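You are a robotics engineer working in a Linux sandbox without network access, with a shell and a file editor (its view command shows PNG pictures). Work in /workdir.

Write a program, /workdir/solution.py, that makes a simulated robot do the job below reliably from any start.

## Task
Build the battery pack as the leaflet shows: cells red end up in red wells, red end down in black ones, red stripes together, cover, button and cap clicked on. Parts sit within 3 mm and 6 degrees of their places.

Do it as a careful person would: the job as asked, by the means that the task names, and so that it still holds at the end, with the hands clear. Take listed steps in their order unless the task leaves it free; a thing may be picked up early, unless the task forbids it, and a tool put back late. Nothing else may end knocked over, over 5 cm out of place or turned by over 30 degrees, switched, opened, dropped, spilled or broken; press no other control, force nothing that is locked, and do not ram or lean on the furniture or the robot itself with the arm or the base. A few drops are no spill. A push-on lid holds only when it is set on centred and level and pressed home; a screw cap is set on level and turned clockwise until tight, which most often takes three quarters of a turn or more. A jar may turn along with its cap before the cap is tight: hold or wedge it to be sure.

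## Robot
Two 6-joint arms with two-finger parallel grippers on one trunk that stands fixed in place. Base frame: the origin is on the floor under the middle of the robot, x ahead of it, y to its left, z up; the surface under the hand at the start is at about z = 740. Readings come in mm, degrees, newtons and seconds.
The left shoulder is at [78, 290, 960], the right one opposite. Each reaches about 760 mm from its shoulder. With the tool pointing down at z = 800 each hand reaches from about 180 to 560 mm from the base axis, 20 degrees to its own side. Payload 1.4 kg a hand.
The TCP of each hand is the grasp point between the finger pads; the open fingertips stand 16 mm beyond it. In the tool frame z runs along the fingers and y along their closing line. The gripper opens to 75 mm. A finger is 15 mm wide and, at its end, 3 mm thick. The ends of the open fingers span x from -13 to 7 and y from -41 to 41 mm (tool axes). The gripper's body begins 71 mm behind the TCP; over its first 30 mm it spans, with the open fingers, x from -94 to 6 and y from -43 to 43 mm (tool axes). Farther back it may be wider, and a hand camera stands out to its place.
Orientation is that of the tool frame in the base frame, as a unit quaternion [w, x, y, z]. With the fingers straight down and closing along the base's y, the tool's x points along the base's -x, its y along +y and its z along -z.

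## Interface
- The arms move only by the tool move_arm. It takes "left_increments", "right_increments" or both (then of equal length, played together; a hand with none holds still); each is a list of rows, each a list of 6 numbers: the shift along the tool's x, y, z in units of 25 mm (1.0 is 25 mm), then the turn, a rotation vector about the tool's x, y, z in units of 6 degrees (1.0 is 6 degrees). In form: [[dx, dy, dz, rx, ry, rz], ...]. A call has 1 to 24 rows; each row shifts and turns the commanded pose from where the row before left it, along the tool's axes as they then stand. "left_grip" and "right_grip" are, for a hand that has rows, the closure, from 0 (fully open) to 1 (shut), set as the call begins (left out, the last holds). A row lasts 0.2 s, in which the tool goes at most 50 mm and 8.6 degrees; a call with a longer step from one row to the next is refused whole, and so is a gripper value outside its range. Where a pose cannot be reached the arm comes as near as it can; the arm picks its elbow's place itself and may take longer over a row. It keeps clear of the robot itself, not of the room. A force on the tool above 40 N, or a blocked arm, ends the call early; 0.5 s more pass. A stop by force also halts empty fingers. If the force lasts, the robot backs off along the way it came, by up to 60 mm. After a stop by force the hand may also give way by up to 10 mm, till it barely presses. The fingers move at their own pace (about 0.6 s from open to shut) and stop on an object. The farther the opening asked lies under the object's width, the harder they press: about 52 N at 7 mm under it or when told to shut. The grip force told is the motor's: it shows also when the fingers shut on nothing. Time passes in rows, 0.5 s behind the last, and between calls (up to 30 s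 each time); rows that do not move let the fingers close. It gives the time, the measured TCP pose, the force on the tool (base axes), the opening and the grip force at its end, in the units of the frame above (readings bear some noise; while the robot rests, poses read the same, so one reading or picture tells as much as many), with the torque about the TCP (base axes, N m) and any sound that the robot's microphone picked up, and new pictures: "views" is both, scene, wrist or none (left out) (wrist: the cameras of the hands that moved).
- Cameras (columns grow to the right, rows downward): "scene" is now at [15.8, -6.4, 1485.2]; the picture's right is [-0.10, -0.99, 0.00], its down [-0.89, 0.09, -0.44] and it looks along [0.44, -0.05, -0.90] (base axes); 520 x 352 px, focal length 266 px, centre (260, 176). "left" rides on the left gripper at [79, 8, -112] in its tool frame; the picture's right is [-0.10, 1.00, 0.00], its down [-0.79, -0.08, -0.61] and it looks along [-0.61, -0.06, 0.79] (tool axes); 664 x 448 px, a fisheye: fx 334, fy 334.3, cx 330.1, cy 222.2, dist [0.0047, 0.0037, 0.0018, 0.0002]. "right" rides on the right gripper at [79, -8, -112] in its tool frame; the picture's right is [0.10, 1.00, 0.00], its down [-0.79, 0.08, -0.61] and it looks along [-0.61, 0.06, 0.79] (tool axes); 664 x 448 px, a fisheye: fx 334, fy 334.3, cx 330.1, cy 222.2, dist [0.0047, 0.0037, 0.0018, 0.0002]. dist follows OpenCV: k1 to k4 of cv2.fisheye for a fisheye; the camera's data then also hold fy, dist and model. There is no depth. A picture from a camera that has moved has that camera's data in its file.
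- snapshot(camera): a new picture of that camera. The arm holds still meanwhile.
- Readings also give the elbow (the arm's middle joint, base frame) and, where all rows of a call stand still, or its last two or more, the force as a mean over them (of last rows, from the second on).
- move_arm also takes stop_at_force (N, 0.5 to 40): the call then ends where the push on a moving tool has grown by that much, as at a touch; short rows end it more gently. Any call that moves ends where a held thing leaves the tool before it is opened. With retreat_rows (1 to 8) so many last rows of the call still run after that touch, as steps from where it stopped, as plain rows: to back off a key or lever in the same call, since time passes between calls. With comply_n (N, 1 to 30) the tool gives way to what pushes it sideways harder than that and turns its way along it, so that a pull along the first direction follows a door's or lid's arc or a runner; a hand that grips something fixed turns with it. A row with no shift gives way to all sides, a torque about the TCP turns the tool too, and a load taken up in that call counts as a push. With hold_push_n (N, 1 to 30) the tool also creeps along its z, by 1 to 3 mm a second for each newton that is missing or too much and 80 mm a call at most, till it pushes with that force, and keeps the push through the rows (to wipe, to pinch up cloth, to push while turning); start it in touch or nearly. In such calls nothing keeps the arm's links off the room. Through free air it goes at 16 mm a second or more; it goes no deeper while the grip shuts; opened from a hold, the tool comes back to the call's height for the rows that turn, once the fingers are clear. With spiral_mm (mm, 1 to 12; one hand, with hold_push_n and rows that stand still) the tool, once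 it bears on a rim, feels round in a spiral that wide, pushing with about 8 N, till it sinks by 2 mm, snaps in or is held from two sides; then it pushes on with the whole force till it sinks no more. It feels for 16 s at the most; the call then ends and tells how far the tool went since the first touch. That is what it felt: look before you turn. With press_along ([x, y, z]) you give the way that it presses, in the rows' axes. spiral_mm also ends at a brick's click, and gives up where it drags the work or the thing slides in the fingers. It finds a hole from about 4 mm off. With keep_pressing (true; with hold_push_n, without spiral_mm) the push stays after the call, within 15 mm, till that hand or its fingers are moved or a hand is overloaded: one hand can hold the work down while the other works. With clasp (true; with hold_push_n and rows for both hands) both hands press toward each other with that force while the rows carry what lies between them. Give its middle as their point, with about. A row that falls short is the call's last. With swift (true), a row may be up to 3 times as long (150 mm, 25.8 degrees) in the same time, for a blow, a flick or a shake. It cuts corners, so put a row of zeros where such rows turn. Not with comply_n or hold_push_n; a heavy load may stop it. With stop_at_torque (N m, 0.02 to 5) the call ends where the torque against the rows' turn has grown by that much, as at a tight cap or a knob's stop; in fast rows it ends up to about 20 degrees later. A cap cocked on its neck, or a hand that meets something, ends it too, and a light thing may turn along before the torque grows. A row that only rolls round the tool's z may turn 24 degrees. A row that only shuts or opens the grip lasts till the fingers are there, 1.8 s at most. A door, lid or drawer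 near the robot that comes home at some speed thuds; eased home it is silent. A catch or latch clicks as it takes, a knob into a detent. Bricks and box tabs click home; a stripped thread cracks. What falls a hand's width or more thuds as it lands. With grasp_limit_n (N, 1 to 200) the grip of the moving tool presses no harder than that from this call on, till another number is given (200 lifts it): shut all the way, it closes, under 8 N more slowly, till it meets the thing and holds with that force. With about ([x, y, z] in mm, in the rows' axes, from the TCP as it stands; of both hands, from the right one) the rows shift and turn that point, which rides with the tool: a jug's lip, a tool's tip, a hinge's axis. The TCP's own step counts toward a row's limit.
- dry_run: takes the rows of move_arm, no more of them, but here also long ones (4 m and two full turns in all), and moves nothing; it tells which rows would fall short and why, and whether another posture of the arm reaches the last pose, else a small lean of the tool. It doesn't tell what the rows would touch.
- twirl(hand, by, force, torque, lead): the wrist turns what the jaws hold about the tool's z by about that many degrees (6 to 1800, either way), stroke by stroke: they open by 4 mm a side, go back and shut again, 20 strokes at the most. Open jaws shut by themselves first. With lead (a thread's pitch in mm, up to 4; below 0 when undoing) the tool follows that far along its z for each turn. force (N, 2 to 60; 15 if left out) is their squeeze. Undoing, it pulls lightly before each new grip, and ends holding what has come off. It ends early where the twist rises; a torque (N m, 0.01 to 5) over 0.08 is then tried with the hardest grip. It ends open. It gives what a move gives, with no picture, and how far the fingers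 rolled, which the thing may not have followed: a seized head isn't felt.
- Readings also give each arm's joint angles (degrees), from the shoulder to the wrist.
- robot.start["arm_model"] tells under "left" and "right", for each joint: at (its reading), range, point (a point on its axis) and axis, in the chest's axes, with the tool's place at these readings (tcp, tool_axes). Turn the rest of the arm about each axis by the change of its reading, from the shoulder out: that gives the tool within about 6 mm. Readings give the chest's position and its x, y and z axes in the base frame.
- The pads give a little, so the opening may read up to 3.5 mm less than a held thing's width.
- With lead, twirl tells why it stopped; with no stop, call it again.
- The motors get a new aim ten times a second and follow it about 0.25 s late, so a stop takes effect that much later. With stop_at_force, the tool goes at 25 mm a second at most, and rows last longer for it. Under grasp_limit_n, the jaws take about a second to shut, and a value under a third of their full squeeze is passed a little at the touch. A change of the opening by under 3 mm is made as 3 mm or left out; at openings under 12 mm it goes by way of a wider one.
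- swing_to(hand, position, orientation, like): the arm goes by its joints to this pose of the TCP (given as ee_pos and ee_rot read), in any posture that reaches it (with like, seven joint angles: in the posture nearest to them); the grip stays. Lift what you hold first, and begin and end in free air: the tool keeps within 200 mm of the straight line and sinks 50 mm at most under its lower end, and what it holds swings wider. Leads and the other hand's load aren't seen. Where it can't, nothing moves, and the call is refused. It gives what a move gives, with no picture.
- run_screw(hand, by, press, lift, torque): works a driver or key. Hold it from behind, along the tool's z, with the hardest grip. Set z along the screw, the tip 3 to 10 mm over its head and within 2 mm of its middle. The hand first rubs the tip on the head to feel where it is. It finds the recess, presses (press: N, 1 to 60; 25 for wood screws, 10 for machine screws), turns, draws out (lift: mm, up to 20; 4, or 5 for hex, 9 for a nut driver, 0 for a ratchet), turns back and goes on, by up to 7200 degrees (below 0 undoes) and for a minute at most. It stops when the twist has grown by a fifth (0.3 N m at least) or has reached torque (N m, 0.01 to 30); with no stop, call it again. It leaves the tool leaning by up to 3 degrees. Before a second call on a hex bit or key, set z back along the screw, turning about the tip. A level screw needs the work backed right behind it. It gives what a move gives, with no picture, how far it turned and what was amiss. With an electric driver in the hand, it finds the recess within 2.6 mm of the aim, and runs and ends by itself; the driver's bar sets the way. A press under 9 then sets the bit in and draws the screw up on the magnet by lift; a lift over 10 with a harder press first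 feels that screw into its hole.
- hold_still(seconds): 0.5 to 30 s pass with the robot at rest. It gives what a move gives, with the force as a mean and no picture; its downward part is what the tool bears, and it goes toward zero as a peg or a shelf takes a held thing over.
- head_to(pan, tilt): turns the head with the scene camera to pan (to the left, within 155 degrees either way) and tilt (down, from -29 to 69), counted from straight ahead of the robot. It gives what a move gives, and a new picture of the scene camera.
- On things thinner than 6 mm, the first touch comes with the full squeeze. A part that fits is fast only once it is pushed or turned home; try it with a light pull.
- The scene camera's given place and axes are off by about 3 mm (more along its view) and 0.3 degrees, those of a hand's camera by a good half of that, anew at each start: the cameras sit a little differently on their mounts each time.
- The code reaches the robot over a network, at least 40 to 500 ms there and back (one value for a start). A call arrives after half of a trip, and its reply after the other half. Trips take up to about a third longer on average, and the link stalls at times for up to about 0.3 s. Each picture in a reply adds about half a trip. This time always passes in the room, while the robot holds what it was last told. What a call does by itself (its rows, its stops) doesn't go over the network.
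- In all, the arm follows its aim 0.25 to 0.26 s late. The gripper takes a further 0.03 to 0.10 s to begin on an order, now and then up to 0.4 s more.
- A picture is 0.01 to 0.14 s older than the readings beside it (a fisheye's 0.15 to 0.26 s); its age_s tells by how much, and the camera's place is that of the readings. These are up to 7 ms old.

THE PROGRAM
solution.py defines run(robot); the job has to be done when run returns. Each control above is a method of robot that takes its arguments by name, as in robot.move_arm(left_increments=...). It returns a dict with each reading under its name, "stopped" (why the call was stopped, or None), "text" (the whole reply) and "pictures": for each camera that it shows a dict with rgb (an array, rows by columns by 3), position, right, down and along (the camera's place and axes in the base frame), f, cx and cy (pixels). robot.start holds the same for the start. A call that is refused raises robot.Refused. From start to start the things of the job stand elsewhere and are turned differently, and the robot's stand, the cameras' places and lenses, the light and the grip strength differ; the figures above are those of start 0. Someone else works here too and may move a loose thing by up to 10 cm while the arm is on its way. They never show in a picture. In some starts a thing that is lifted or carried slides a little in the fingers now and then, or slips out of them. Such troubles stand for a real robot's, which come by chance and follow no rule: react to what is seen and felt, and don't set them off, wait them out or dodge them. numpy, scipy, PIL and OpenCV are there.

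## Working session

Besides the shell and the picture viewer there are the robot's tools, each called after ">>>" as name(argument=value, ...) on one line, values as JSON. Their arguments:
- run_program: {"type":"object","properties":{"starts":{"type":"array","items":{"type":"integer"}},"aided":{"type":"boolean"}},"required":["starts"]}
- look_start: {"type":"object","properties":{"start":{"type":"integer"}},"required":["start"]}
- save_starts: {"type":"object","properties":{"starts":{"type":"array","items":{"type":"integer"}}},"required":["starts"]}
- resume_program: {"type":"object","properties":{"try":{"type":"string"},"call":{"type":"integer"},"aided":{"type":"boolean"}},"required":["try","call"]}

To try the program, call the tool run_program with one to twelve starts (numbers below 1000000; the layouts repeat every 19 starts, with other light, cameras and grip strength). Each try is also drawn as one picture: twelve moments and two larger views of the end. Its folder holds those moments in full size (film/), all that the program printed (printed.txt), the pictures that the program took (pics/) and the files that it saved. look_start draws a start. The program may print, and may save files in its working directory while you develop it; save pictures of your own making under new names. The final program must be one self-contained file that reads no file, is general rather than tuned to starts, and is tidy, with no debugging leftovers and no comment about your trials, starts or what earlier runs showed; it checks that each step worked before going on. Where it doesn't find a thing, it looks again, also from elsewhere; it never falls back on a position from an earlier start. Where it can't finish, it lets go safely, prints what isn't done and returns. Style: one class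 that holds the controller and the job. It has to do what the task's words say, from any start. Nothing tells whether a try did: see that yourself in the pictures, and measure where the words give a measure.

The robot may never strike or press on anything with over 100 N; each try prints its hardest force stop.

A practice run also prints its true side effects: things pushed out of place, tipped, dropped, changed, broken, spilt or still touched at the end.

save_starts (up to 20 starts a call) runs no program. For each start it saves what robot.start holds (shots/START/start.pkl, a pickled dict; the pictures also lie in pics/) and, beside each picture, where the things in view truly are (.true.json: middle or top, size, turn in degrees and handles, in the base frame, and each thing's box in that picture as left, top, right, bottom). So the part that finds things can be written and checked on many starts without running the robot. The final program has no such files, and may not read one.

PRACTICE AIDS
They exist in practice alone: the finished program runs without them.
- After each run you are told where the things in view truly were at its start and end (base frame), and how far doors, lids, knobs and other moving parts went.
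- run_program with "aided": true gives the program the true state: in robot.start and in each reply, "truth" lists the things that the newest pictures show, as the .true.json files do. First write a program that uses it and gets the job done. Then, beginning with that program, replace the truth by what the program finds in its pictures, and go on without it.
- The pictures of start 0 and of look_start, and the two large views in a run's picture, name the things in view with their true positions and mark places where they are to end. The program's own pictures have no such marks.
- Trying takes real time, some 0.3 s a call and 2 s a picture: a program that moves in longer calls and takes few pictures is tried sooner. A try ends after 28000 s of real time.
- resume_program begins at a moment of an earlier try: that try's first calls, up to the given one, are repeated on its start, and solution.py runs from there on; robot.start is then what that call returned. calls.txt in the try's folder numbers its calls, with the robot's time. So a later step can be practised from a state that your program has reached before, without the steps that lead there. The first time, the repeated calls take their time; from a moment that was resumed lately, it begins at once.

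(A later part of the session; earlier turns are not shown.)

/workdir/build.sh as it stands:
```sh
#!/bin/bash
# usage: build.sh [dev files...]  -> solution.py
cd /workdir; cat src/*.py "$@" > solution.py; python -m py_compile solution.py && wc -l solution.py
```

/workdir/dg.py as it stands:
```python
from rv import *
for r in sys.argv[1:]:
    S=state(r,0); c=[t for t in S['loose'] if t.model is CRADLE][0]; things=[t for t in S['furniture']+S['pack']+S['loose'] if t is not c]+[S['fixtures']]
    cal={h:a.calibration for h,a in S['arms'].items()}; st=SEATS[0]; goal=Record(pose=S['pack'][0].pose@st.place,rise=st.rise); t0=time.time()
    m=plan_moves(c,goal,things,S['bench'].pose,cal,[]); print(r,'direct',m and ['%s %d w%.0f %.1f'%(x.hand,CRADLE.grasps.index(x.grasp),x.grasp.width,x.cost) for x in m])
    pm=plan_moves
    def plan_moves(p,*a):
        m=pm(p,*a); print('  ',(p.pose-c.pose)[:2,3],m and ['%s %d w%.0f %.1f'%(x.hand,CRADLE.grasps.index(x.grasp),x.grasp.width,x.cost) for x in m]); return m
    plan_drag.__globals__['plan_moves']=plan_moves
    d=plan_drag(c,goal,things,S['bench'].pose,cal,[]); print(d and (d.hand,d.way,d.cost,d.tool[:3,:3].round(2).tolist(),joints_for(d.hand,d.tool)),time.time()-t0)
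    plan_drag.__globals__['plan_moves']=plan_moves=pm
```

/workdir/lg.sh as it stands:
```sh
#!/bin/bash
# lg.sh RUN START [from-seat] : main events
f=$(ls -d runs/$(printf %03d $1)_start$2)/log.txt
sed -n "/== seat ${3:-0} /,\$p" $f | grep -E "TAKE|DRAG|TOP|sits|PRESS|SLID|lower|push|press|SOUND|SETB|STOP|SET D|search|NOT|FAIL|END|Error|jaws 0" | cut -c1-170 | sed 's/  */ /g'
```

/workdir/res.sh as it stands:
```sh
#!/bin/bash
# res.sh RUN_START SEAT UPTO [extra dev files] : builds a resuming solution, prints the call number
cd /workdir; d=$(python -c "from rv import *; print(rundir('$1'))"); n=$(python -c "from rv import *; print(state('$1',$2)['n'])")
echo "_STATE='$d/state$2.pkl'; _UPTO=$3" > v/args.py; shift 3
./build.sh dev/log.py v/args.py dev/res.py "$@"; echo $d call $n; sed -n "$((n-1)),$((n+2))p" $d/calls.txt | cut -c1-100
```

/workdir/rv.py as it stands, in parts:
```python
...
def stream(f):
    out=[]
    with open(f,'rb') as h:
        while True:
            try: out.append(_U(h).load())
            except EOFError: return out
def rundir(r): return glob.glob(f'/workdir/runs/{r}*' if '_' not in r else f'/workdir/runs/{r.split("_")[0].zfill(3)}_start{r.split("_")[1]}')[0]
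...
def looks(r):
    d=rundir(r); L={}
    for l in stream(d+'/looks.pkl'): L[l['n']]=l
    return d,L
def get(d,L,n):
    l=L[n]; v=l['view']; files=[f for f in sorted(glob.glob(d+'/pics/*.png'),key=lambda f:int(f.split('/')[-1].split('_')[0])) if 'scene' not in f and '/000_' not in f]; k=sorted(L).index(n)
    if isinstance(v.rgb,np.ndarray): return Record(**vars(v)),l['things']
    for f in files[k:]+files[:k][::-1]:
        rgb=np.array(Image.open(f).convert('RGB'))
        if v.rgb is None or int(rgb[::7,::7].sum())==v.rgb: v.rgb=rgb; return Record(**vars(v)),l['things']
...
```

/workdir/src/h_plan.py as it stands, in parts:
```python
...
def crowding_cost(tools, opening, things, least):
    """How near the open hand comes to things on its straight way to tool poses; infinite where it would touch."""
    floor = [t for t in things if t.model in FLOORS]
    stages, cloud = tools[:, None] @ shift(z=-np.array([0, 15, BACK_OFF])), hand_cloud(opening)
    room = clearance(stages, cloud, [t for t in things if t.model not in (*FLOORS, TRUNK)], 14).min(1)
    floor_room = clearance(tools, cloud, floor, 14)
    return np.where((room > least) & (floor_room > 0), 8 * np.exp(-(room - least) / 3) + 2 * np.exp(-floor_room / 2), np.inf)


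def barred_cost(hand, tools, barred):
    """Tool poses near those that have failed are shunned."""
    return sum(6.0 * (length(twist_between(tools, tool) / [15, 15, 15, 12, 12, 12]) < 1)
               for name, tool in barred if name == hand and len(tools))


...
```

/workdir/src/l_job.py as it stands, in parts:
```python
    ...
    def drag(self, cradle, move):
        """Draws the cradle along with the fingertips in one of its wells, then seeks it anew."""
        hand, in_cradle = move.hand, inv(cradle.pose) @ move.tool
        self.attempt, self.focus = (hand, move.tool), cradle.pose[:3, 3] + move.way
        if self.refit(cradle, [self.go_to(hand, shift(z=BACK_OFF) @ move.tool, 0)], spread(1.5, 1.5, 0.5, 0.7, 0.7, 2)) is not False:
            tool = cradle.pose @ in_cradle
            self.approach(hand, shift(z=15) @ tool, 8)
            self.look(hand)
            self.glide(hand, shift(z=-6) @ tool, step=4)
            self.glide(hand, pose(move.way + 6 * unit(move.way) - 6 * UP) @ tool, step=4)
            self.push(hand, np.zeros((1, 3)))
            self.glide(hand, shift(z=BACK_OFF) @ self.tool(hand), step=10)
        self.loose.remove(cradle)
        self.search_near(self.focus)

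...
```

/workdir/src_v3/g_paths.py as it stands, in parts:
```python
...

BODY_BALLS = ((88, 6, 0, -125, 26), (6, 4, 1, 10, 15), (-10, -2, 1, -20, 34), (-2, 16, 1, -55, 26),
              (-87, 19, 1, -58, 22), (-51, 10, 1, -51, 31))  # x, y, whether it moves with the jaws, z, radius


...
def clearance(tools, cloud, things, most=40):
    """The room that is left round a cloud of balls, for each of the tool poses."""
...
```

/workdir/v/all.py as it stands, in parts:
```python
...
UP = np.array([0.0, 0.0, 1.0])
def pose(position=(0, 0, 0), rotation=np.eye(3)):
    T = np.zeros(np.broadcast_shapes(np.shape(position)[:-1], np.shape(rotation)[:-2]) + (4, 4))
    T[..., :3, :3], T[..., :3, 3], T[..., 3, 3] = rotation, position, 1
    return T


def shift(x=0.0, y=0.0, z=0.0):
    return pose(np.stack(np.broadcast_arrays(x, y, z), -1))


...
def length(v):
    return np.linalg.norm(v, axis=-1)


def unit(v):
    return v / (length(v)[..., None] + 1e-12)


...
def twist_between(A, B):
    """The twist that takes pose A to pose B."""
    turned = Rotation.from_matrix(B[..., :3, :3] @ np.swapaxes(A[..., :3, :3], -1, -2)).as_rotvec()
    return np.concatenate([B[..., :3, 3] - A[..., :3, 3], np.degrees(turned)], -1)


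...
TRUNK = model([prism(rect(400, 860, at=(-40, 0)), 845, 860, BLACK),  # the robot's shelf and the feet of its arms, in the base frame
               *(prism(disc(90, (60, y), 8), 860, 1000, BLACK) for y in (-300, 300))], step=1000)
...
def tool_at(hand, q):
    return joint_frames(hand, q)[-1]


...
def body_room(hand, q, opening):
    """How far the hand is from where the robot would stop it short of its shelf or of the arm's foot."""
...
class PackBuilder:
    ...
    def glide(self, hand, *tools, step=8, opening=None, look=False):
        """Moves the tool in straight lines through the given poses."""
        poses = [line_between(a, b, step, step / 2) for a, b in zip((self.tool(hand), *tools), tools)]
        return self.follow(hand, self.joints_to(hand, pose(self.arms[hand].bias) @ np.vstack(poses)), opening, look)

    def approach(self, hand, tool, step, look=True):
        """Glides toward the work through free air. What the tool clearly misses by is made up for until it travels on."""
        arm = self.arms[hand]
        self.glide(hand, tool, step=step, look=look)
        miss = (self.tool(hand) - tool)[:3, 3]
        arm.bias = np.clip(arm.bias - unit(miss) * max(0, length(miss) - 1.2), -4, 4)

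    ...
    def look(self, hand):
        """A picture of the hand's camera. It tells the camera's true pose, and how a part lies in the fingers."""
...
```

View /workdir/v/a.png

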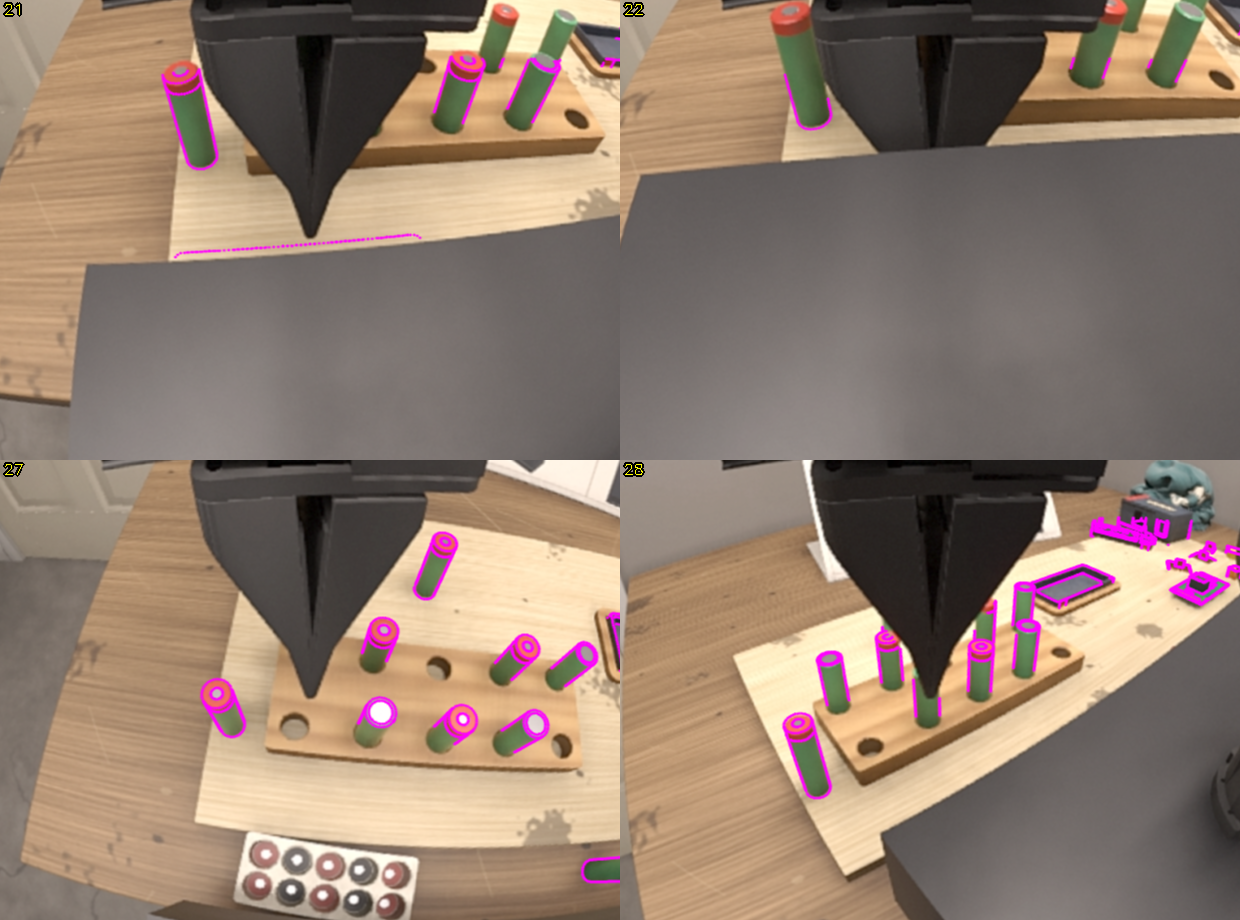

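```bash
cd /workdir && python - <<'E'
def rep(a,b):
    global s
    assert s.count(a)==1,a
    s=s.replace(a,b)
s=open('/workdir/src/h_plan.py').read()
rep('''    floor_room = clearance(tools, cloud, floor, 14)
    return np.where((room > least) & (floor_room > 0), 8 * np.exp(-(room - least) / 3) + 2 * np.exp(-floor_room / 2), np.inf)
''','''    floor_room = clearance(tools, cloud, floor, 14)
    blind = clearance(tools, SIGHT_LINE, [t for t in things if t.model is TRUNK], 14) < 0
    cost = 8 * np.exp(-(room - least) / 3) + 2 * np.exp(-floor_room / 2) + 4 * blind
    return np.where((room > least) & (floor_room > 0), cost, np.inf)
''')
rep('''    return sum(6.0 * (length(twist_between(tools, tool) / [15, 15, 15, 12, 12, 12]) < 1)
               for name, tool in barred if name == hand and len(tools))
''','''    return 6.0 * sum(1.0 * (length(twist_between(tools, tool) / [15, 15, 15, 12, 12, 12]) < 1)
                     for name, tool in barred if name == hand and len(tools)) ** 2
''')
open('/workdir/src/h_plan.py','w').write(s)
s=open('/workdir/src/g_paths.py').read()
rep('''

BODY_BALLS =''','''SIGHT_LINE = np.linspace((79, 0, -140, 0), (0, 0, 15, 0), 30)  # from the camera, as it draws near, to the fingertips
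BODY_BALLS =''')
open('/workdir/src/g_paths.py','w').write(s)
s=open('/workdir/src/l_job.py').read()
rep('''            self.approach(hand, shift(z=15) @ tool, 8)
            self.look(hand)
            self.glide(hand, shift(z=-6) @ tool, step=4)
            self.glide(hand, pose(move.way + 6 * unit(move.way) - 6 * UP) @ tool, step=4)
''','''            self.approach(hand, shift(z=15) @ tool, 8)
            self.look(hand)
            self.glide(hand, pose(1.5 * unit(move.way)) @ tool, pose(move.way + 4 * unit(move.way)) @ tool, step=3)
''')
open('/workdir/src/l_job.py','w').write(s)
E
python dg.py 17_20 | tail -1;  ./res.sh 17_20 0 1 | head -2
```

```text
('left', array([44.9, 22.5,  4.1]), np.float64(17.74877240182691), [[-0.5, 0.87, 0.0], [0.87, 0.5, -0.0], [-0.0, 0.0, -1.0]], array([-12.9,  -3.1, 159. ,  24.1,  90. , -72.9])) 3.531385898590088
2104 solution.py
/workdir/runs/017_start20 call 19
```

```bash
cd /workdir && python - <<'E'
s=open('/workdir/src/l_job.py').read()
s=s.replace('''            self.glide(hand, pose(1.5 * unit(move.way)) @ tool, pose(move.way + 4 * unit(move.way)) @ tool, step=3)
''','''            for way in (1.5 * unit(move.way), move.way + 4 * unit(move.way)):
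                self.glide(hand, pose(way) @ tool, step=3)
''')
open('/workdir/src/l_job.py','w').write(s)
E
./res.sh 17_20 0 1 | head -2
```

```text
2105 solution.py
/workdir/runs/017_start20 call 19
```

>>> resume_program(try="017_start20", call=19, aided=true)

```text
start 20: the program ran to its end; ended at 305 s after 96 calls; force stops 0; side effects: none; picture: runs/022_start20/film.png
truly, at the start (base frame, mm): cell cradle middle [189.0, 378.0, 759.0], turned 90.0 degrees; lithium cell middle [188.0, 138.0, 772.0], turned -107.0 degrees; lithium cell middle [338.0, 184.0, 784.0], turned -90.0 degrees; lithium cell middle [284.0, 234.0, 784.0], turned -90.0 degrees; lithium cell middle [338.0, 234.0, 784.0], turned -90.0 degrees; lithium cell middle [284.0, 284.0, 784.0], turned -90.0 degrees; lithium cell middle [418.0, 289.0, 784.0], turned 145.0 degrees; lithium cell middle [284.0, 334.0, 784.0], turned -90.0 degrees; lithium cell middle [338.0, 334.0, 784.0], turned -90.0 degrees; lithium cell middle [284.0, 429.0, 784.0], turned -139.0 degrees; lithium cell middle [338.0, 384.0, 784.0], turned -90.0 degrees; contact carrier middle [466.0, -209.0, 767.0], turned 18.0 degrees; narrow bus bar middle [344.0, -338.0, 759.0], turned -168.0 degrees; wide bus bar middle [331.0, -273.0, 759.0], turned -1.0 degrees; wide bus bar middle [338.0, -185.0, 759.0], turned 31.0 degrees; circuit board middle [271.0, -121.0, 770.0], turned -90.0 degrees
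truly, at the end (base frame, mm): cell cradle middle [386.0, 44.0, 767.0], turned 90.0 degrees; lithium cell middle [188.0, 138.0, 772.0], turned -107.0 degrees; lithium cell middle [338.0, 184.0, 784.0], turned -90.0 degrees; lithium cell middle [284.0, 234.0, 784.0], turned -90.0 degrees; lithium cell middle [338.0, 234.0, 784.0], turned -90.0 degrees; lithium cell middle [284.0, 285.0, 784.0], turned -89.0 degrees; lithium cell middle [418.0, 289.0, 784.0], turned 145.0 degrees; lithium cell middle [284.0, 334.0, 784.0], turned -92.0 degrees; lithium cell middle [338.0, 334.0, 784.0], turned -90.0 degrees; lithium cell middle [284.0, 429.0, 784.0], turned -139.0 degrees; lithium cell middle [338.0, 384.0, 784.0], turned -90.0 degrees; contact carrier middle [466.0, -209.0, 767.0], turned 18.0 degrees; narrow bus bar middle [344.0, -338.0, 759.0], turned -168.0 degrees; wide bus bar middle [331.0, -273.0, 759.0], turned -1.0 degrees; wide bus bar middle [338.0, -185.0, 759.0], turned 31.0 degrees; circuit board middle [271.0, -121.0, 770.0], turned -90.0 degrees
END with 1
```

```bash
cd /workdir && grep -vE "look [lr]" runs/022_start20/log.txt | cut -c1-120 | sed 's/  */ /g' | head -40
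```

```text
19 50s == seat 0 cradle
19 50s DRAG left [44.9 22.5 4.1] cost 17.7
21 61s refit CRADLE 0.25/586/0.34 [-5.2 -1.3 -0.1 0.7 -0.7 -2.1] NOT SHOWN
23 68s search: missing [] cpu 1
23 68s TAKE cradle left grasp 44 w 49.7 skew 0 seats True cost 18.0 [-305.9 -209. -11.6]
24 72s refit CRADLE 0.00/0/nan [0. 0. 0. 0. 0. 0.] NOT SHOWN
25 74s glide miss [-1.5 -0.8 2.5] F [2 0 3]
25 74s refit CRADLE 0.00/0/nan [0. 0. 0. 0. 0. 0.] NOT SHOWN
26 75s glide miss [-5.3 -1. 22.1] F [0 0 3]
27 78s glide miss [-2.7 0.9 19.5] F [2 0 3]
28 79s jaws 60.7 -> 60.5, 0 N
29 80s glide miss [-1.5 0.9 20.1] F [ 2 -1 -1]
29 80s SETBACK the jaws missed the cradle
33 90s search: missing [] cpu 2
33 90s TAKE cradle left grasp 44 w 49.7 skew 0 seats True cost 23.8 [-306.1 -209.1 -11.4]
35 100s refit CRADLE 0.00/0/nan [0. 0. 0. 0. 0. 0.] NOT SHOWN
36 101s glide miss [-6.6 -0.3 29.5] F [1 0 0]
36 101s refit CRADLE 0.00/0/nan [0. 0. 0. 0. 0. 0.] NOT SHOWN
37 104s glide miss [-2.6 1.1 25.7] F [0 0 0]
38 108s glide miss [-2.4 -0.6 25.4] F [-1 1 1]
39 108s jaws 60.7 -> 60.2, 0 N
40 110s glide miss [-1.4 -0.1 27.1] F [ 0 0 -1]
40 110s SETBACK the jaws missed the cradle
44 120s search: missing [] cpu 1
44 120s TAKE cradle left grasp 42 w 49.7 skew 0 seats True cost 36.3 [-306. -209.1 -11.6]
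46 129s refit CRADLE 0.00/0/nan [0. 0. 0. 0. 0. 0.] NOT SHOWN
47 131s glide miss [-0.9 0.3 -0.8] F [1 0 0]
47 131s refit CRADLE 0.00/0/nan [0. 0. 0. 0. 0. 0.] NOT SHOWN
48 132s glide miss [-0.8 -0.4 0.9] F [0 1 1]
49 134s jaws 0.0 -> 48.4, 56 N
50 136s glide miss [1.4 0.7 0.3] F [ 0 0 -2]
50 136s INSERT 0
51 138s STOPPED move_arm stopped in row 4 (left hand): the held thing left the tool; the commanded pose is now the measu
52 139s SETBACK the cradle slipped out
54 145s search: missing [] cpu 1
54 145s DRAG left [45. 0. 9.9] cost 19.6
55 149s refit CRADLE 0.50/422/0.79 [ 0.6 0.4 2.7 2.1 -2.2 0.9] 
56 152s glide miss [-0.3 0. -0.2] F [0 0 0]
57 153s glide miss [-1.9 -0.3 8.7] F [0 0 0]
58 157s glide miss [-0.4 1.1 8.1] F [-1 1 0]
```

```bash
cd /workdir && ./lg.sh 16 1 | head -8; echo; ./lg.sh 17 20 | head -8; echo; sed -n '/^54 145s DRAG/,$p' runs/022_start20/log.txt | grep -vE "look [lr]" | cut -c1-120 | sed 's/  */ /g' | head -60; python - <<'E'
from rv import *
for r in ('16_1','17_20','22_20'):
    d,L=looks(r); last=None
    for n in sorted(L)[:45]:
        t=[x for x in (L[n]['truth'] or []) if 'cradle' in x['name']]
        if t and (c:=str([t[0].get(k) for k in ('middle','turn','turn_deg')]))!=last: print(r,n,c); last=c
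E
```

```text
19 55s TAKE cradle left grasp 42 w 49.7 skew 0 seats True cost 14.2 [-334.5 -193.3 -6.3]
21 92s refit CRADLE 0.02/678/0.50 [-0.4 -0. -0. -0. -0. 0.1] NOT SHOWN
21 92s SETBACK the cradle is not where it was
23 98s search: missing ['cradle'] cpu 18
32 143s TRAVEL FAILED left
41 153s TRAVEL FAILED left
47 167s TRAVEL FAILED left
53 190s TRAVEL FAILED left

19 50s TAKE cradle left grasp 42 w 49.7 skew 0 seats True cost 14.3 [-334.5 -193.4 -6.3]
21 86s refit CRADLE 0.00/0/nan [0. 0. 0. 0. 0. 0.] NOT SHOWN
22 88s refit CRADLE 0.00/0/nan [0. 0. 0. 0. 0. 0.] NOT SHOWN
24 91s jaws 0.0 -> 0.0, 44 N
26 94s SETBACK the jaws missed the cradle
28 101s search: missing [] cpu 1
28 101s TAKE cradle left grasp 43 w 49.7 skew 0 seats True cost 10.4 [-306. -208.9 -11.8]
29 107s refit CRADLE 0.00/0/nan [0. 0. 0. 0. 0. 0.] NOT SHOWN

54 145s DRAG left [45. 0. 9.9] cost 19.6
55 149s refit CRADLE 0.50/422/0.79 [ 0.6 0.4 2.7 2.1 -2.2 0.9] 
56 152s glide miss [-0.3 0. -0.2] F [0 0 0]
57 153s glide miss [-1.9 -0.3 8.7] F [0 0 0]
58 157s glide miss [-0.4 1.1 8.1] F [-1 1 0]
60 159s glide miss [0.4 0.4 7.9] F [ 0 0 -1]
62 166s search: missing [] cpu 1
62 166s DRAG left [41. 0. 3.2] cost 18.7
63 175s refit CRADLE 0.75/419/0.71 [ 0. -0. 0.1 0.3 0.2 0.1] 
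64 178s glide miss [-1. 0.3 7.3] F [0 1 1]
65 180s glide miss [-0.1 0.4 7.7] F [-1 2 6]
66 183s glide miss [-1.7 0.8 3.4] F [-1 -1 0]
68 186s glide miss [1.3 0.2 5.6] F [ 0 -1 -1]
70 192s search: missing [] cpu 2
70 192s TAKE cradle left grasp 68 w 48.0 skew 0 seats False cost 18.9 [-302.9 -223.5 -14.6]
71 201s refit CRADLE 0.50/406/0.81 [-0.3 -0.1 0.6 -0.3 0.5 -0.2] 
72 203s glide miss [-1.4 0.8 8.6] F [ 0 -1 1]
72 203s refit CRADLE 0.50/396/0.76 [-0.1 0.1 0.3 0. 0.3 0.1] 
73 205s glide miss [-0.8 -0.1 3.7] F [ 2 1 -2]
74 206s glide miss [0.5 0. 3.4] F [-1 0 1]
75 207s jaws 0.0 -> 10.7, 57 N
76 208s jaws 56.0 -> 55.6, 0 N
77 210s glide miss [1.5 1.6 3.7] F [ 0 1 -2]
77 210s SETBACK the jaws missed the cradle
79 213s search: missing [] cpu 1
79 213s TAKE cradle left grasp 44 w 49.7 skew 0 seats True cost 29.2 [-293. -201.4 -11.6]
80 219s refit CRADLE 0.00/0/nan [0. 0. 0. 0. 0. 0.] NOT SHOWN
81 221s glide miss [-2.2 0.6 7.9] F [0 0 0]
81 221s refit CRADLE 0.00/0/nan [0. 0. 0. 0. 0. 0.] NOT SHOWN
82 223s glide miss [-4.8 2.1 22.1] F [ 2 -1 7]
83 226s glide miss [-1.8 -0.8 21.4] F [1 1 5]
84 226s jaws 60.7 -> 60.8, 0 N
85 228s glide miss [ 1.2 0.4 19.6] F [ 0 -1 0]
85 228s SETBACK the jaws missed the cradle
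89 238s search: missing [] cpu 1
89 238s TAKE cradle left grasp 44 w 49.7 skew 0 seats True cost 34.3 [-293.1 -201.4 -11.6]
91 247s refit CRADLE 0.00/0/nan [0. 0. 0. 0. 0. 0.] NOT SHOWN
92 248s glide miss [-1.4 -0.2 4.2] F [ 3 -1 5]
92 248s refit CRADLE 0.00/0/nan [0. 0. 0. 0. 0. 0.] NOT SHOWN
93 250s glide miss [-5.5 0.5 23.9] F [ 2 -1 5]
94 253s glide miss [-1.7 1.1 20.8] F [ 1 -1 4]
95 254s jaws 60.7 -> 60.7, 0 N
96 255s glide miss [-0.8 2.2 21.6] F [ 1 -1 -1]
96 255s SETBACK the jaws missed the cradle
100 265s search: missing [] cpu 1
100 265s TAKE cradle left grasp 42 w 49.7 skew 0 seats True cost 35.5 [-293. -201.4 -11.5]
102 275s refit CRADLE 0.92/254/0.87 [ 0.3 0.2 -0.2 -0.1 -0.4 -0. ] 
103 277s glide miss [-0.7 -0.5 -0. ] F [0 0 1]
103 277s refit CRADLE 0.00/0/nan [0. 0. 0. 0. 0. 0.] NOT SHOWN
104 278s glide miss [-0. -0.1 1.3] F [0 1 4]
105 280s jaws 0.0 -> 48.1, 57 N
106 282s glide miss [ 1.5 -0.8 -0.2] F [ 1 0 -1]
106 282s INSERT 0
108 289s refit TRAY 0.80/96/0.43 [ 0. 0. 0.2 -0. 0. 0.1] 
109 291s glide miss [ 0.7 1.2 -1.8] F [1 1 0]
109 291s refit TRAY 0.80/97/nan [ 0. -0. 0.1 -0. 0. 0. ] 
110 294s glide miss [0.2 0.1 2.7] F [0 1 0]
111 296s glide miss [-0.1 -0.4 3.2] F [ 1 -1 2]
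111 296s lower True height 0.3 off [ 0.6 -0.1]
113 298s jaws 57.7 -> 58.1, 0 N
16_1 5 [None, None, None]
17_20 5 [None, None, None]
22_20 21 [None, None, None]
```

```bash
cd /workdir && SC=2 W=520 H=400 Z=60 C=3 python rv.py 22_20 50 55 63 71 102 106; grep -h -A8 "TAKE cradle" runs/01[67]_*/log.txt | grep -E "TAKE|jaws 0" | cut -c1-60 | grep -A1 "w 49.7" | grep -v "^--" | paste - - | cut -c1-110
```

```text
19 55s TAKE cradle left grasp 42 w 49.7 skew 0 seats True co	84 298s TAKE cradle left grasp 42 w 49.7 skew 0 s
142 520s TAKE cradle left grasp 42 w 49.7 skew 0 seats True 	227 778s TAKE cradle left grasp 42 w 49.7 skew 0 
310 1030s TAKE cradle left grasp 42 w 49.7 skew 0 seats True	395 1286s TAKE cradle left grasp 42 w 49.7 skew 0
480 1538s TAKE cradle left grasp 42 w 49.7 skew 0 seats True	565 1792s TAKE cradle left grasp 107 w 48.0 skew 
19 59s TAKE cradle left grasp 45 w 49.7 skew 0 seats True co	24 102s   jaws 0.0 -> 49.0, 51 N
19 50s TAKE cradle left grasp 50 w 49.7 skew 0 seats True co	24 94s   jaws 0.0 -> 48.8, 53 N
19 53s TAKE cradle left grasp 55 w 49.7 skew 0 seats True co	24 97s   jaws 0.0 -> 45.1, 56 N
26 100s TAKE cradle left grasp 55 w 49.7 skew 0 seats True c	30 108s   jaws 0.0 -> 48.8, 56 N
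19 50s TAKE cradle left grasp 42 w 49.7 skew 0 seats True co	24 91s   jaws 0.0 -> 0.0, 44 N
28 101s TAKE cradle left grasp 43 w 49.7 skew 0 seats True c	32 111s   jaws 0.0 -> 0.0, 44 N
19 61s TAKE cradle left grasp 55 w 49.7 skew 0 seats True co	24 105s   jaws 0.0 -> 48.7, 51 N
19 51s TAKE cradle left grasp 42 w 49.7 skew 0 seats True co	23 93s TAKE cradle left grasp 53 w 49.7 skew 0 se
32 112s TAKE cradle left grasp 57 w 49.7 skew 0 seats True c	36 124s   jaws 0.0 -> 49.7, 57 N
```

View /workdir/v/a.png

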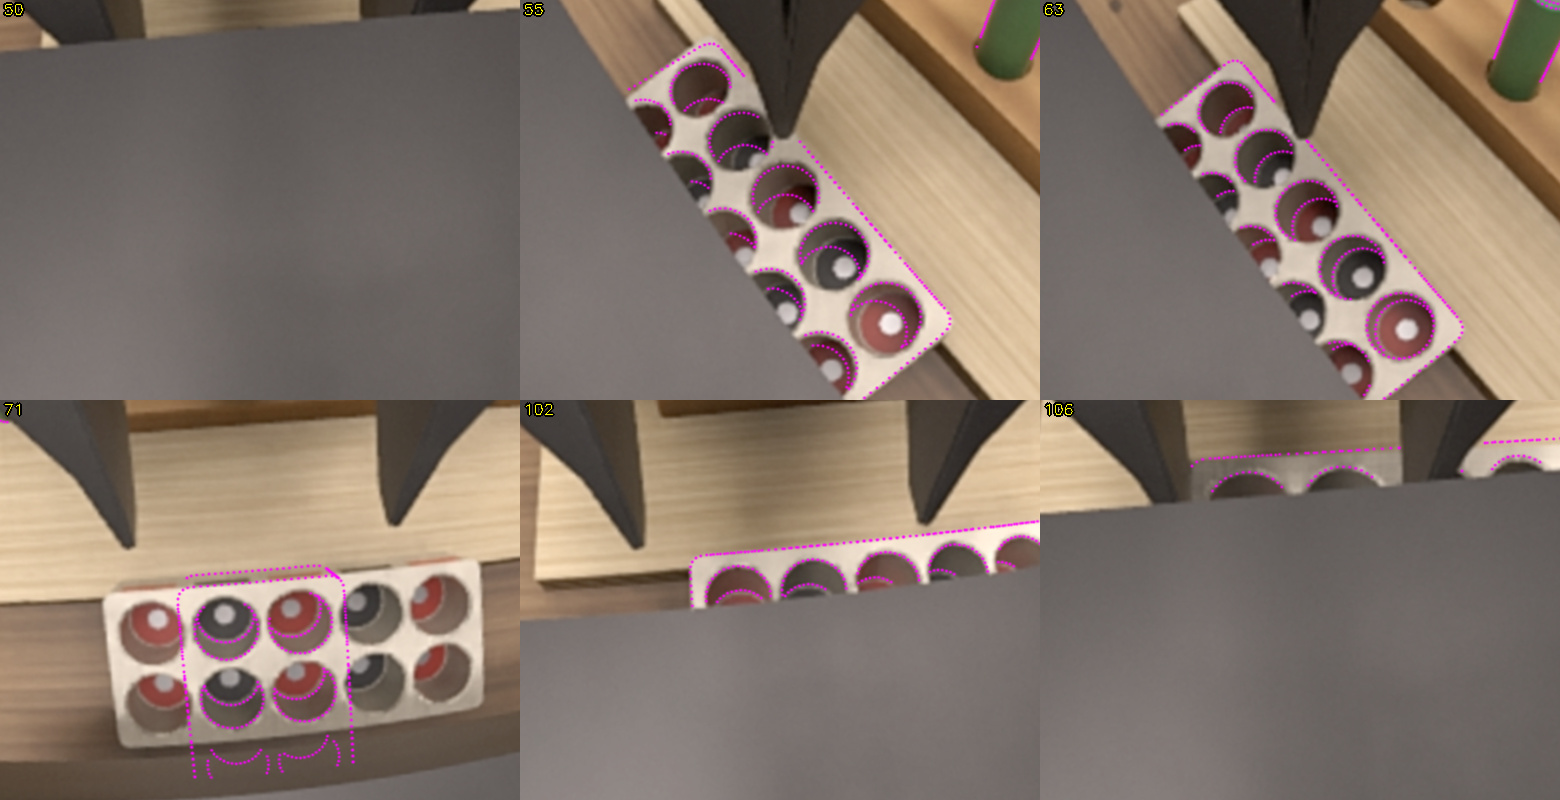

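```bash
cd /workdir && cat body3.py; ls runs/*/*.pkl | grep -v -E "state|looks|plays|survey" | head; ls dev; grep -l dry_run dev/*.py runs/01[0-5]*/solution.py 2>/dev/null | head
```

```text
from body import *
from scipy.optimize import least_squares
np.set_printoptions(threshold=100000)
def boxd(p,lo,hi):
    d=np.maximum(lo-p,p-hi); return length(np.maximum(d,0))+np.minimum(d.max(-1),0)
TB=tool_at('left',B); TF=tool_at('left',FREE)
# symmetric pairs of balls
S0=np.array([(90,0,-121,30),(4,40,15,18),(-8,40,15,18),(0,50,-50,20),(-25,45,-12,20),(-85,45,-75,20),(-50,60,-60,20),(-44,0,-140,55)],float)
n=len(S0)
def gaps(x,T):
    S=x[:4*n].reshape(n,4); Z0,W,cx,cr,cz=x[4*n:]; out=[]
    for s in (1,-1):
        Q=S[:,:3]*(1,s,1); Q[0,1]=S[0,1]
        P=apply(T,Q)
        a=boxd(P,np.array([-300,-W,0]),np.array([150,W,Z0]))
        b=np.maximum(length(P[...,:2]-(cx,300))-cr,P[...,2]-cz)
        out.append(np.stack([a,b],1)-S[:,3])
    return np.minimum(*out)
x0=np.r_[S0.ravel(),850,420,60,50,1050]
def res(x):
    return np.r_[gaps(x,TB).min((1,2)),1*np.minimum(gaps(x,TF[::2]).min((1,2)),0),(x-x0)/30]
r=least_squares(res,x0,loss='cauchy',f_scale=2); x=r.x
print(x[:4*n].reshape(n,4),x[4*n:]); g=gaps(x,TB); d=g.min((1,2))
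print(np.percentile(d,[0,1,5,25,50,75,90,95,100]),np.percentile(gaps(x,TF).min((1,2)),[0,.1,1]))
print(np.bincount(g.reshape(len(g),-1).argmin(1),minlength=2*n).reshape(2,n))
k=np.argsort(d); k=k[abs(d[k])>7]
print(np.c_[d,g.reshape(len(g),-1).argmin(1),TB[:,:3,3],TB[:,:3,2]*100,TB[:,:3,0]*100,apply(TB,(86,0,-121))][k].round().astype(int))
runs/003_start10/log.pkl
runs/004_start12/log.pkl
runs/004_start5/log.pkl
runs/005_start8/log.pkl
runs/005_start8/steps.pkl
runs/007_start8/log.pkl
runs/007_start8/steps.pkl
runs/015_start0/dry.pkl
runs/015_start2/dry.pkl
runs/015_start3/dry.pkl
dither.py
first.py
full.py
log.py
res.py
snap.py
survey.py
dev/snap.py
runs/015_start0/solution.py
runs/015_start2/solution.py
runs/015_start3/solution.py
runs/015_start5/solution.py
```

```bash
cd /workdir && cat body.py; cat dev/snap.py | head -40; python - <<'E'
from rv import *
# predicted room at the poses where the arm came to rest short
for r,ns in (('21_20',(31,46,57,68,91,76)),('22_20',(26,37,48,57,58,64,65,72,73,82,93,104))):
    P={p['n']:p for p in stream(rundir(r)+'/plays.pkl')}
    for n in ns:
        p=P[n]; o=0 if r=='22_20' and n in(57,58,64,65) else 60.7; T=tool_at('left',p['q1']); C=tool_at('left',p['rows'][-1])
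        print(r,n,'room at rest %.1f cmd %.1f'%(body_room('left',p['q1'],o),body_room('left',p['rows'][-1],o)),T[:3,3],(T-C)[:3,3],'z',(T[:3,2]*100).round(),'x',(T[:3,0]*100).round(),p['q1'],p['q1']-p['rows'][-1])
E
```

```text
from lib import *
import re
B=[];FREE=[]
for s in (0,5,3,2):
    for h,P,t in pickle.load(open(f'runs/015_start{s}/dry.pkl','rb')):
        m=re.search(r'\(row (\d+): the arm would meet[^;]*; short by ([\d.]+) mm and ([\d.]+)',t)
        q=joints_for(h,P)
        if m and int(m.group(1))>3:
            k=int(m.group(1))-1; d=unit(P[3,:3,3]-P[2,:3,3]); T=pose(-d*float(m.group(2)))@P[k]
            B.append(joints_for(h,T)); FREE+=list(q[2:k])
        elif 'every' in t: FREE+=list(q[2:])
B=np.array(B); FREE=np.array(FREE)   # joint angles are mirrored: treat all as left
if __name__=='__main__':
    print(len(B),len(FREE)); F=joint_frames('left',B); ims=[]
    for name,p in (('cam',apply(F[-1],(86,0,-121))),('tcp',apply(F[-1],(0,0,0))),('wrist',F[4][:,:3,3]),('palmback',apply(F[-1],(-85,0,-85)))):
        for ax,off in ((1,300),(2,-600)):
            im=np.full((340,800 if ax==1 else 500,3),255,'u1')
            for g in range(0,900,100): cv2.line(im,(g,0),(g,340),(210,210,210)); cv2.line(im,(0,339-g),(900,339-g),(210,210,210))
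            for a in p:
                c=cv2.applyColorMap(np.uint8([[np.clip((a[2]-740)/330 if ax==1 else (a[1]+250)/800,0,1)*255]]),cv2.COLORMAP_JET)[0,0].tolist()
                cv2.circle(im,(int(a[ax]+off),int(339-a[0])),3,c,-1)
            cv2.putText(im,name+' x vs '+'xyz'[ax]+' from %d'%-off,(3,14),0,.5,(0,0,0)); ims.append(im)
    cv2.imwrite('v/a.png',np.vstack([np.hstack(ims[i:i+2]) for i in (0,2,4)]))
def run(robot):
    b=_begin(robot); T=open('texts.txt','w')
    try:
        b.find_furniture()
        rng=np.random.default_rng(int(abs(robot.start['left_ee_pos'][0])*10)); out=[]
        for i in range(130):
            hand=HANDS[i%2]; s=SIDE[hand]
            while True:
                p=np.array([rng.uniform(300,380),s*rng.uniform(-180,520),rng.uniform(750,900)])
                out_h=heading(p-np.multiply(SHOULDER,(1,s,1)))
                A=pose(p)@turn('z',out_h+rng.uniform(-100,100))@turn('y',-rng.uniform(-35,55))@turn('x',rng.normal()*10)@POINTING_DOWN
                way=unit(np.array([-1,rng.normal()*.3,0])); poses=pose(np.outer(np.arange(22)*11,way))@A
                if (range_left(joints_for(hand,poses[:14]))>1).all(): break
            q0,q1=b.joints(hand),joints_for(hand,A); mid=tool_at(hand,np.array([q0+(0,25,-25,0,0,0),(q0+q1)/2+(0,0,-15,0,0,0)]))
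            seq=[b.arms[hand].command,*mid,*poses]
            rows=[(twist_between(np.eye(4),inv(a)@c)/np.repeat([25,6],3)).tolist() for a,c in zip(seq,seq[1:])]
            try: r=robot.dry_run(**{hand+'_increments':rows}); txt=r['text']
            except robot.Refused as e: txt='REFUSED %s'%e
            out.append((hand,np.array(seq[1:]),txt))
        _pk.dump(out,open('dry.pkl','wb'))
        b.search_everywhere(); b.focus=b.bench.pose[:3,3]
        push=b.push
        def slow(hand,forces,look=False):
            if length(forces).max()<29: return push(hand,forces,look)
            q=b.joints(hand); frames=joint_frames(hand,q); T0=b.tool(hand)
            for F in (6,12,18,24,30,34,3):
                f=-np.outer([F]*3,UP) if F>3 else -np.outer([25,15,3],UP)
                b.play({hand:q+np.degrees(torques(hand,frames,apply(frames[-1],PADS),f)/STIFFNESS)},look=True)
                r=b.reading; print(_R.n,F,r['text'],file=T,flush=True); b.look(hand)
                _log('   press',F,'F',r[hand+'_ft_force'],twist_between(T0,b.tool(hand)),[k for k in r if 'left' not in k and 'right' not in k])
                if r['stopped']: break
            b.play({hand:q[None]},look=True)
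        b.push=slow
        for seat in SEATS[16:]: b.install(seat)
    except Exception: _log(_tb.format_exc()); print(_tb.format_exc()[-300:])
    _report(b)
21_20 31 room at rest 7.3 cmd 5.9 [193.5 375.3 781.2] [-1.   1.2  8.8] z [ 12.  -6. -99.] x [-99.  11. -13.] [-27.1  -1.3 157.1  19.3  83.8 -33.3] [-0.5 -2.9 -0.5  3.2 -0.1 -0.6]
21_20 46 room at rest 7.7 cmd 4.5 [193.3 375.2 783.1] [-1.1  2.2 11.2] z [ 13.  -6. -99.] x [-99.   9. -13.] [-27.3  -1.9 156.9  20.   83.8 -32.6] [-0.4 -3.3 -1.   4.3  0.4 -0.3]
21_20 57 room at rest 7.0 cmd 6.0 [193.5 375.3 782.7] [-0.2  1.8 10. ] z [ 13.  -5. -99.] x [-98.  11. -13.] [-26.8  -2.2 157.4  19.5  84.1 -33.1] [-0.3 -3.3 -0.6  3.4  0.3 -0.3]
21_20 68 room at rest 9.0 cmd 5.6 [195.5 375.5 780.8] [2.2 2.  8.7] z [ 13.  -5. -99.] x [-98.  11. -14.] [-26.9  -1.2 157.1  18.7  83.9 -32.9] [-0.4 -2.6 -0.8  2.8 -0.  -0.1]
21_20 91 room at rest 19.4 cmd 17.8 [194.9 379.3 774.1] [ 1.6 -0.   1.5] z [  -9.   -4. -100.] x [-99.  11.   9.] [-22.6  12.1 147.6  25.9  90.1 -28.7] [ 0.1 -0.  -0.5  0.6 -0.1  0. ]
21_20 76 room at rest 20.4 cmd 19.5 [196.3 376.1 783.3] [ 0.7  4.3 10.9] z [-15.  -4. -99.] x [-98.  11.  14.] [-20.8  12.9 144.4  31.3  91.  -26.9] [-0.7 -2.4 -0.9  3.1  0.6 -0.3]
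22_20 26 room at rest -1.9 cmd 2.8 [181.1 372.2 796.2] [-4.8 -0.1 24.7] z [ 12.  -5. -99.] x [-99.   5. -12.] [-28.3  -8.1 157.8  25.4  84.4 -30.8] [-0.2 -8.3 -1.5  9.8  0.5 -0.3]
22_20 37 room at rest -0.3 cmd 2.4 [183.4 373.9 799.8] [-4.2  1.  31. ] z [ 13.  -6. -99.] x [-99.   5. -13.] [-29.2  -8.6 157.   26.6  83.5 -32.2] [-1.5 -9.9 -2.3 12.3 -0.8 -2.2]
22_20 48 room at rest 12.4 cmd 12.4 [186.5 374.  779.1] [0.2 0.4 2.3] z [-16.  -5. -99.] x [-99.   6.  16.] [-22.   13.4 145.9  30.2  90.9 -25. ] [ 0.1 -0.8  0.1  0.5  0.1 -0.3]
22_20 57 room at rest 9.3 cmd 10.0 [197.  328.7 789.9] [-0.7 -0.2 10.1] z [  -2.   -2. -100.] x [-52. -85.   2.] [-22.9  -0.3 154.8  26.8  89.5  35.5] [-0.4 -2.8 -0.8  3.7 -0.3 -0.4]
22_20 58 room at rest 58.1 cmd 53.9 [245.5 331.4 799.4] [-0.5  0.7  8.6] z [  -2.   -1. -100.] x [-52. -85.   2.] [-18.5   7.  143.5  30.9  89.7  40.1] [-0.5 -1.7 -0.7  2.6 -0.3 -0.3]
22_20 64 room at rest 12.9 cmd 11.7 [197.3 329.8 807.3] [0.1 0.4 8.9] z [  -5.   -5. -100.] x [-53. -84.   7.] [-23.9  -1.3 150.7  34.5  88.6  33.8] [-0.4 -1.9 -1.   3.  -0.3 -0.5]
22_20 65 room at rest 14.1 cmd 13.8 [199.5 329.8 792.9] [ 0.4  0.7 13.2] z [  -6.   -5. -100.] x [-53. -84.   7.] [-23.5   2.7 151.5  29.8  88.8  34.3] [-0.5 -3.1 -1.3  4.6 -0.3 -0.4]
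22_20 72 room at rest 37.2 cmd 37.4 [212.8 343.9 813.7] [-0.3  0.8 10.3] z [-38.  -5. -92.] x [-92.   6.  38.] [-11.   22.2 129.1  51.4  91.3 -13.5] [-0.3 -1.9 -0.5  2.4 -0.  -0.2]
22_20 73 room at rest 31.5 cmd 32.1 [206.9 342.9 790.6] [-0.6  0.5  9.3] z [-39.  -5. -92.] x [-92.   5.  39.] [-10.9  26.  131.3  45.7  91.5 -13.1] [-0.2 -1.8 -0.3  2.2 -0.1 -0.3]
22_20 82 room at rest -4.0 cmd -4.0 [189.3 362.8 795.9] [-4.8  2.6 27.5] z [ 11.  -4. -99.] x [-99.   4. -12.] [-23.9  -7.  157.1  24.9  85.  -26.3] [-1.4 -8.6 -2.1 11.  -0.  -1.2]
22_20 93 room at rest -4.5 cmd -3.3 [188.6 361.8 797.3] [-4.8  0.6 28.5] z [ 12.  -5. -99.] x [-99.   5. -12.] [-23.8  -8.  157.4  25.3  84.8 -26.7] [-1.  -9.4 -1.9 11.3 -0.3 -1.1]
22_20 104 room at rest 20.0 cmd 19.3 [195.  362.5 779.3] [1.  0.5 2.8] z [-15.  -5. -99.] x [-99.   5.  15.] [-18.5  13.8 145.1  30.5  90.1 -21.4] [-0.1 -0.6 -0.3  0.8  0.   0.1]
```

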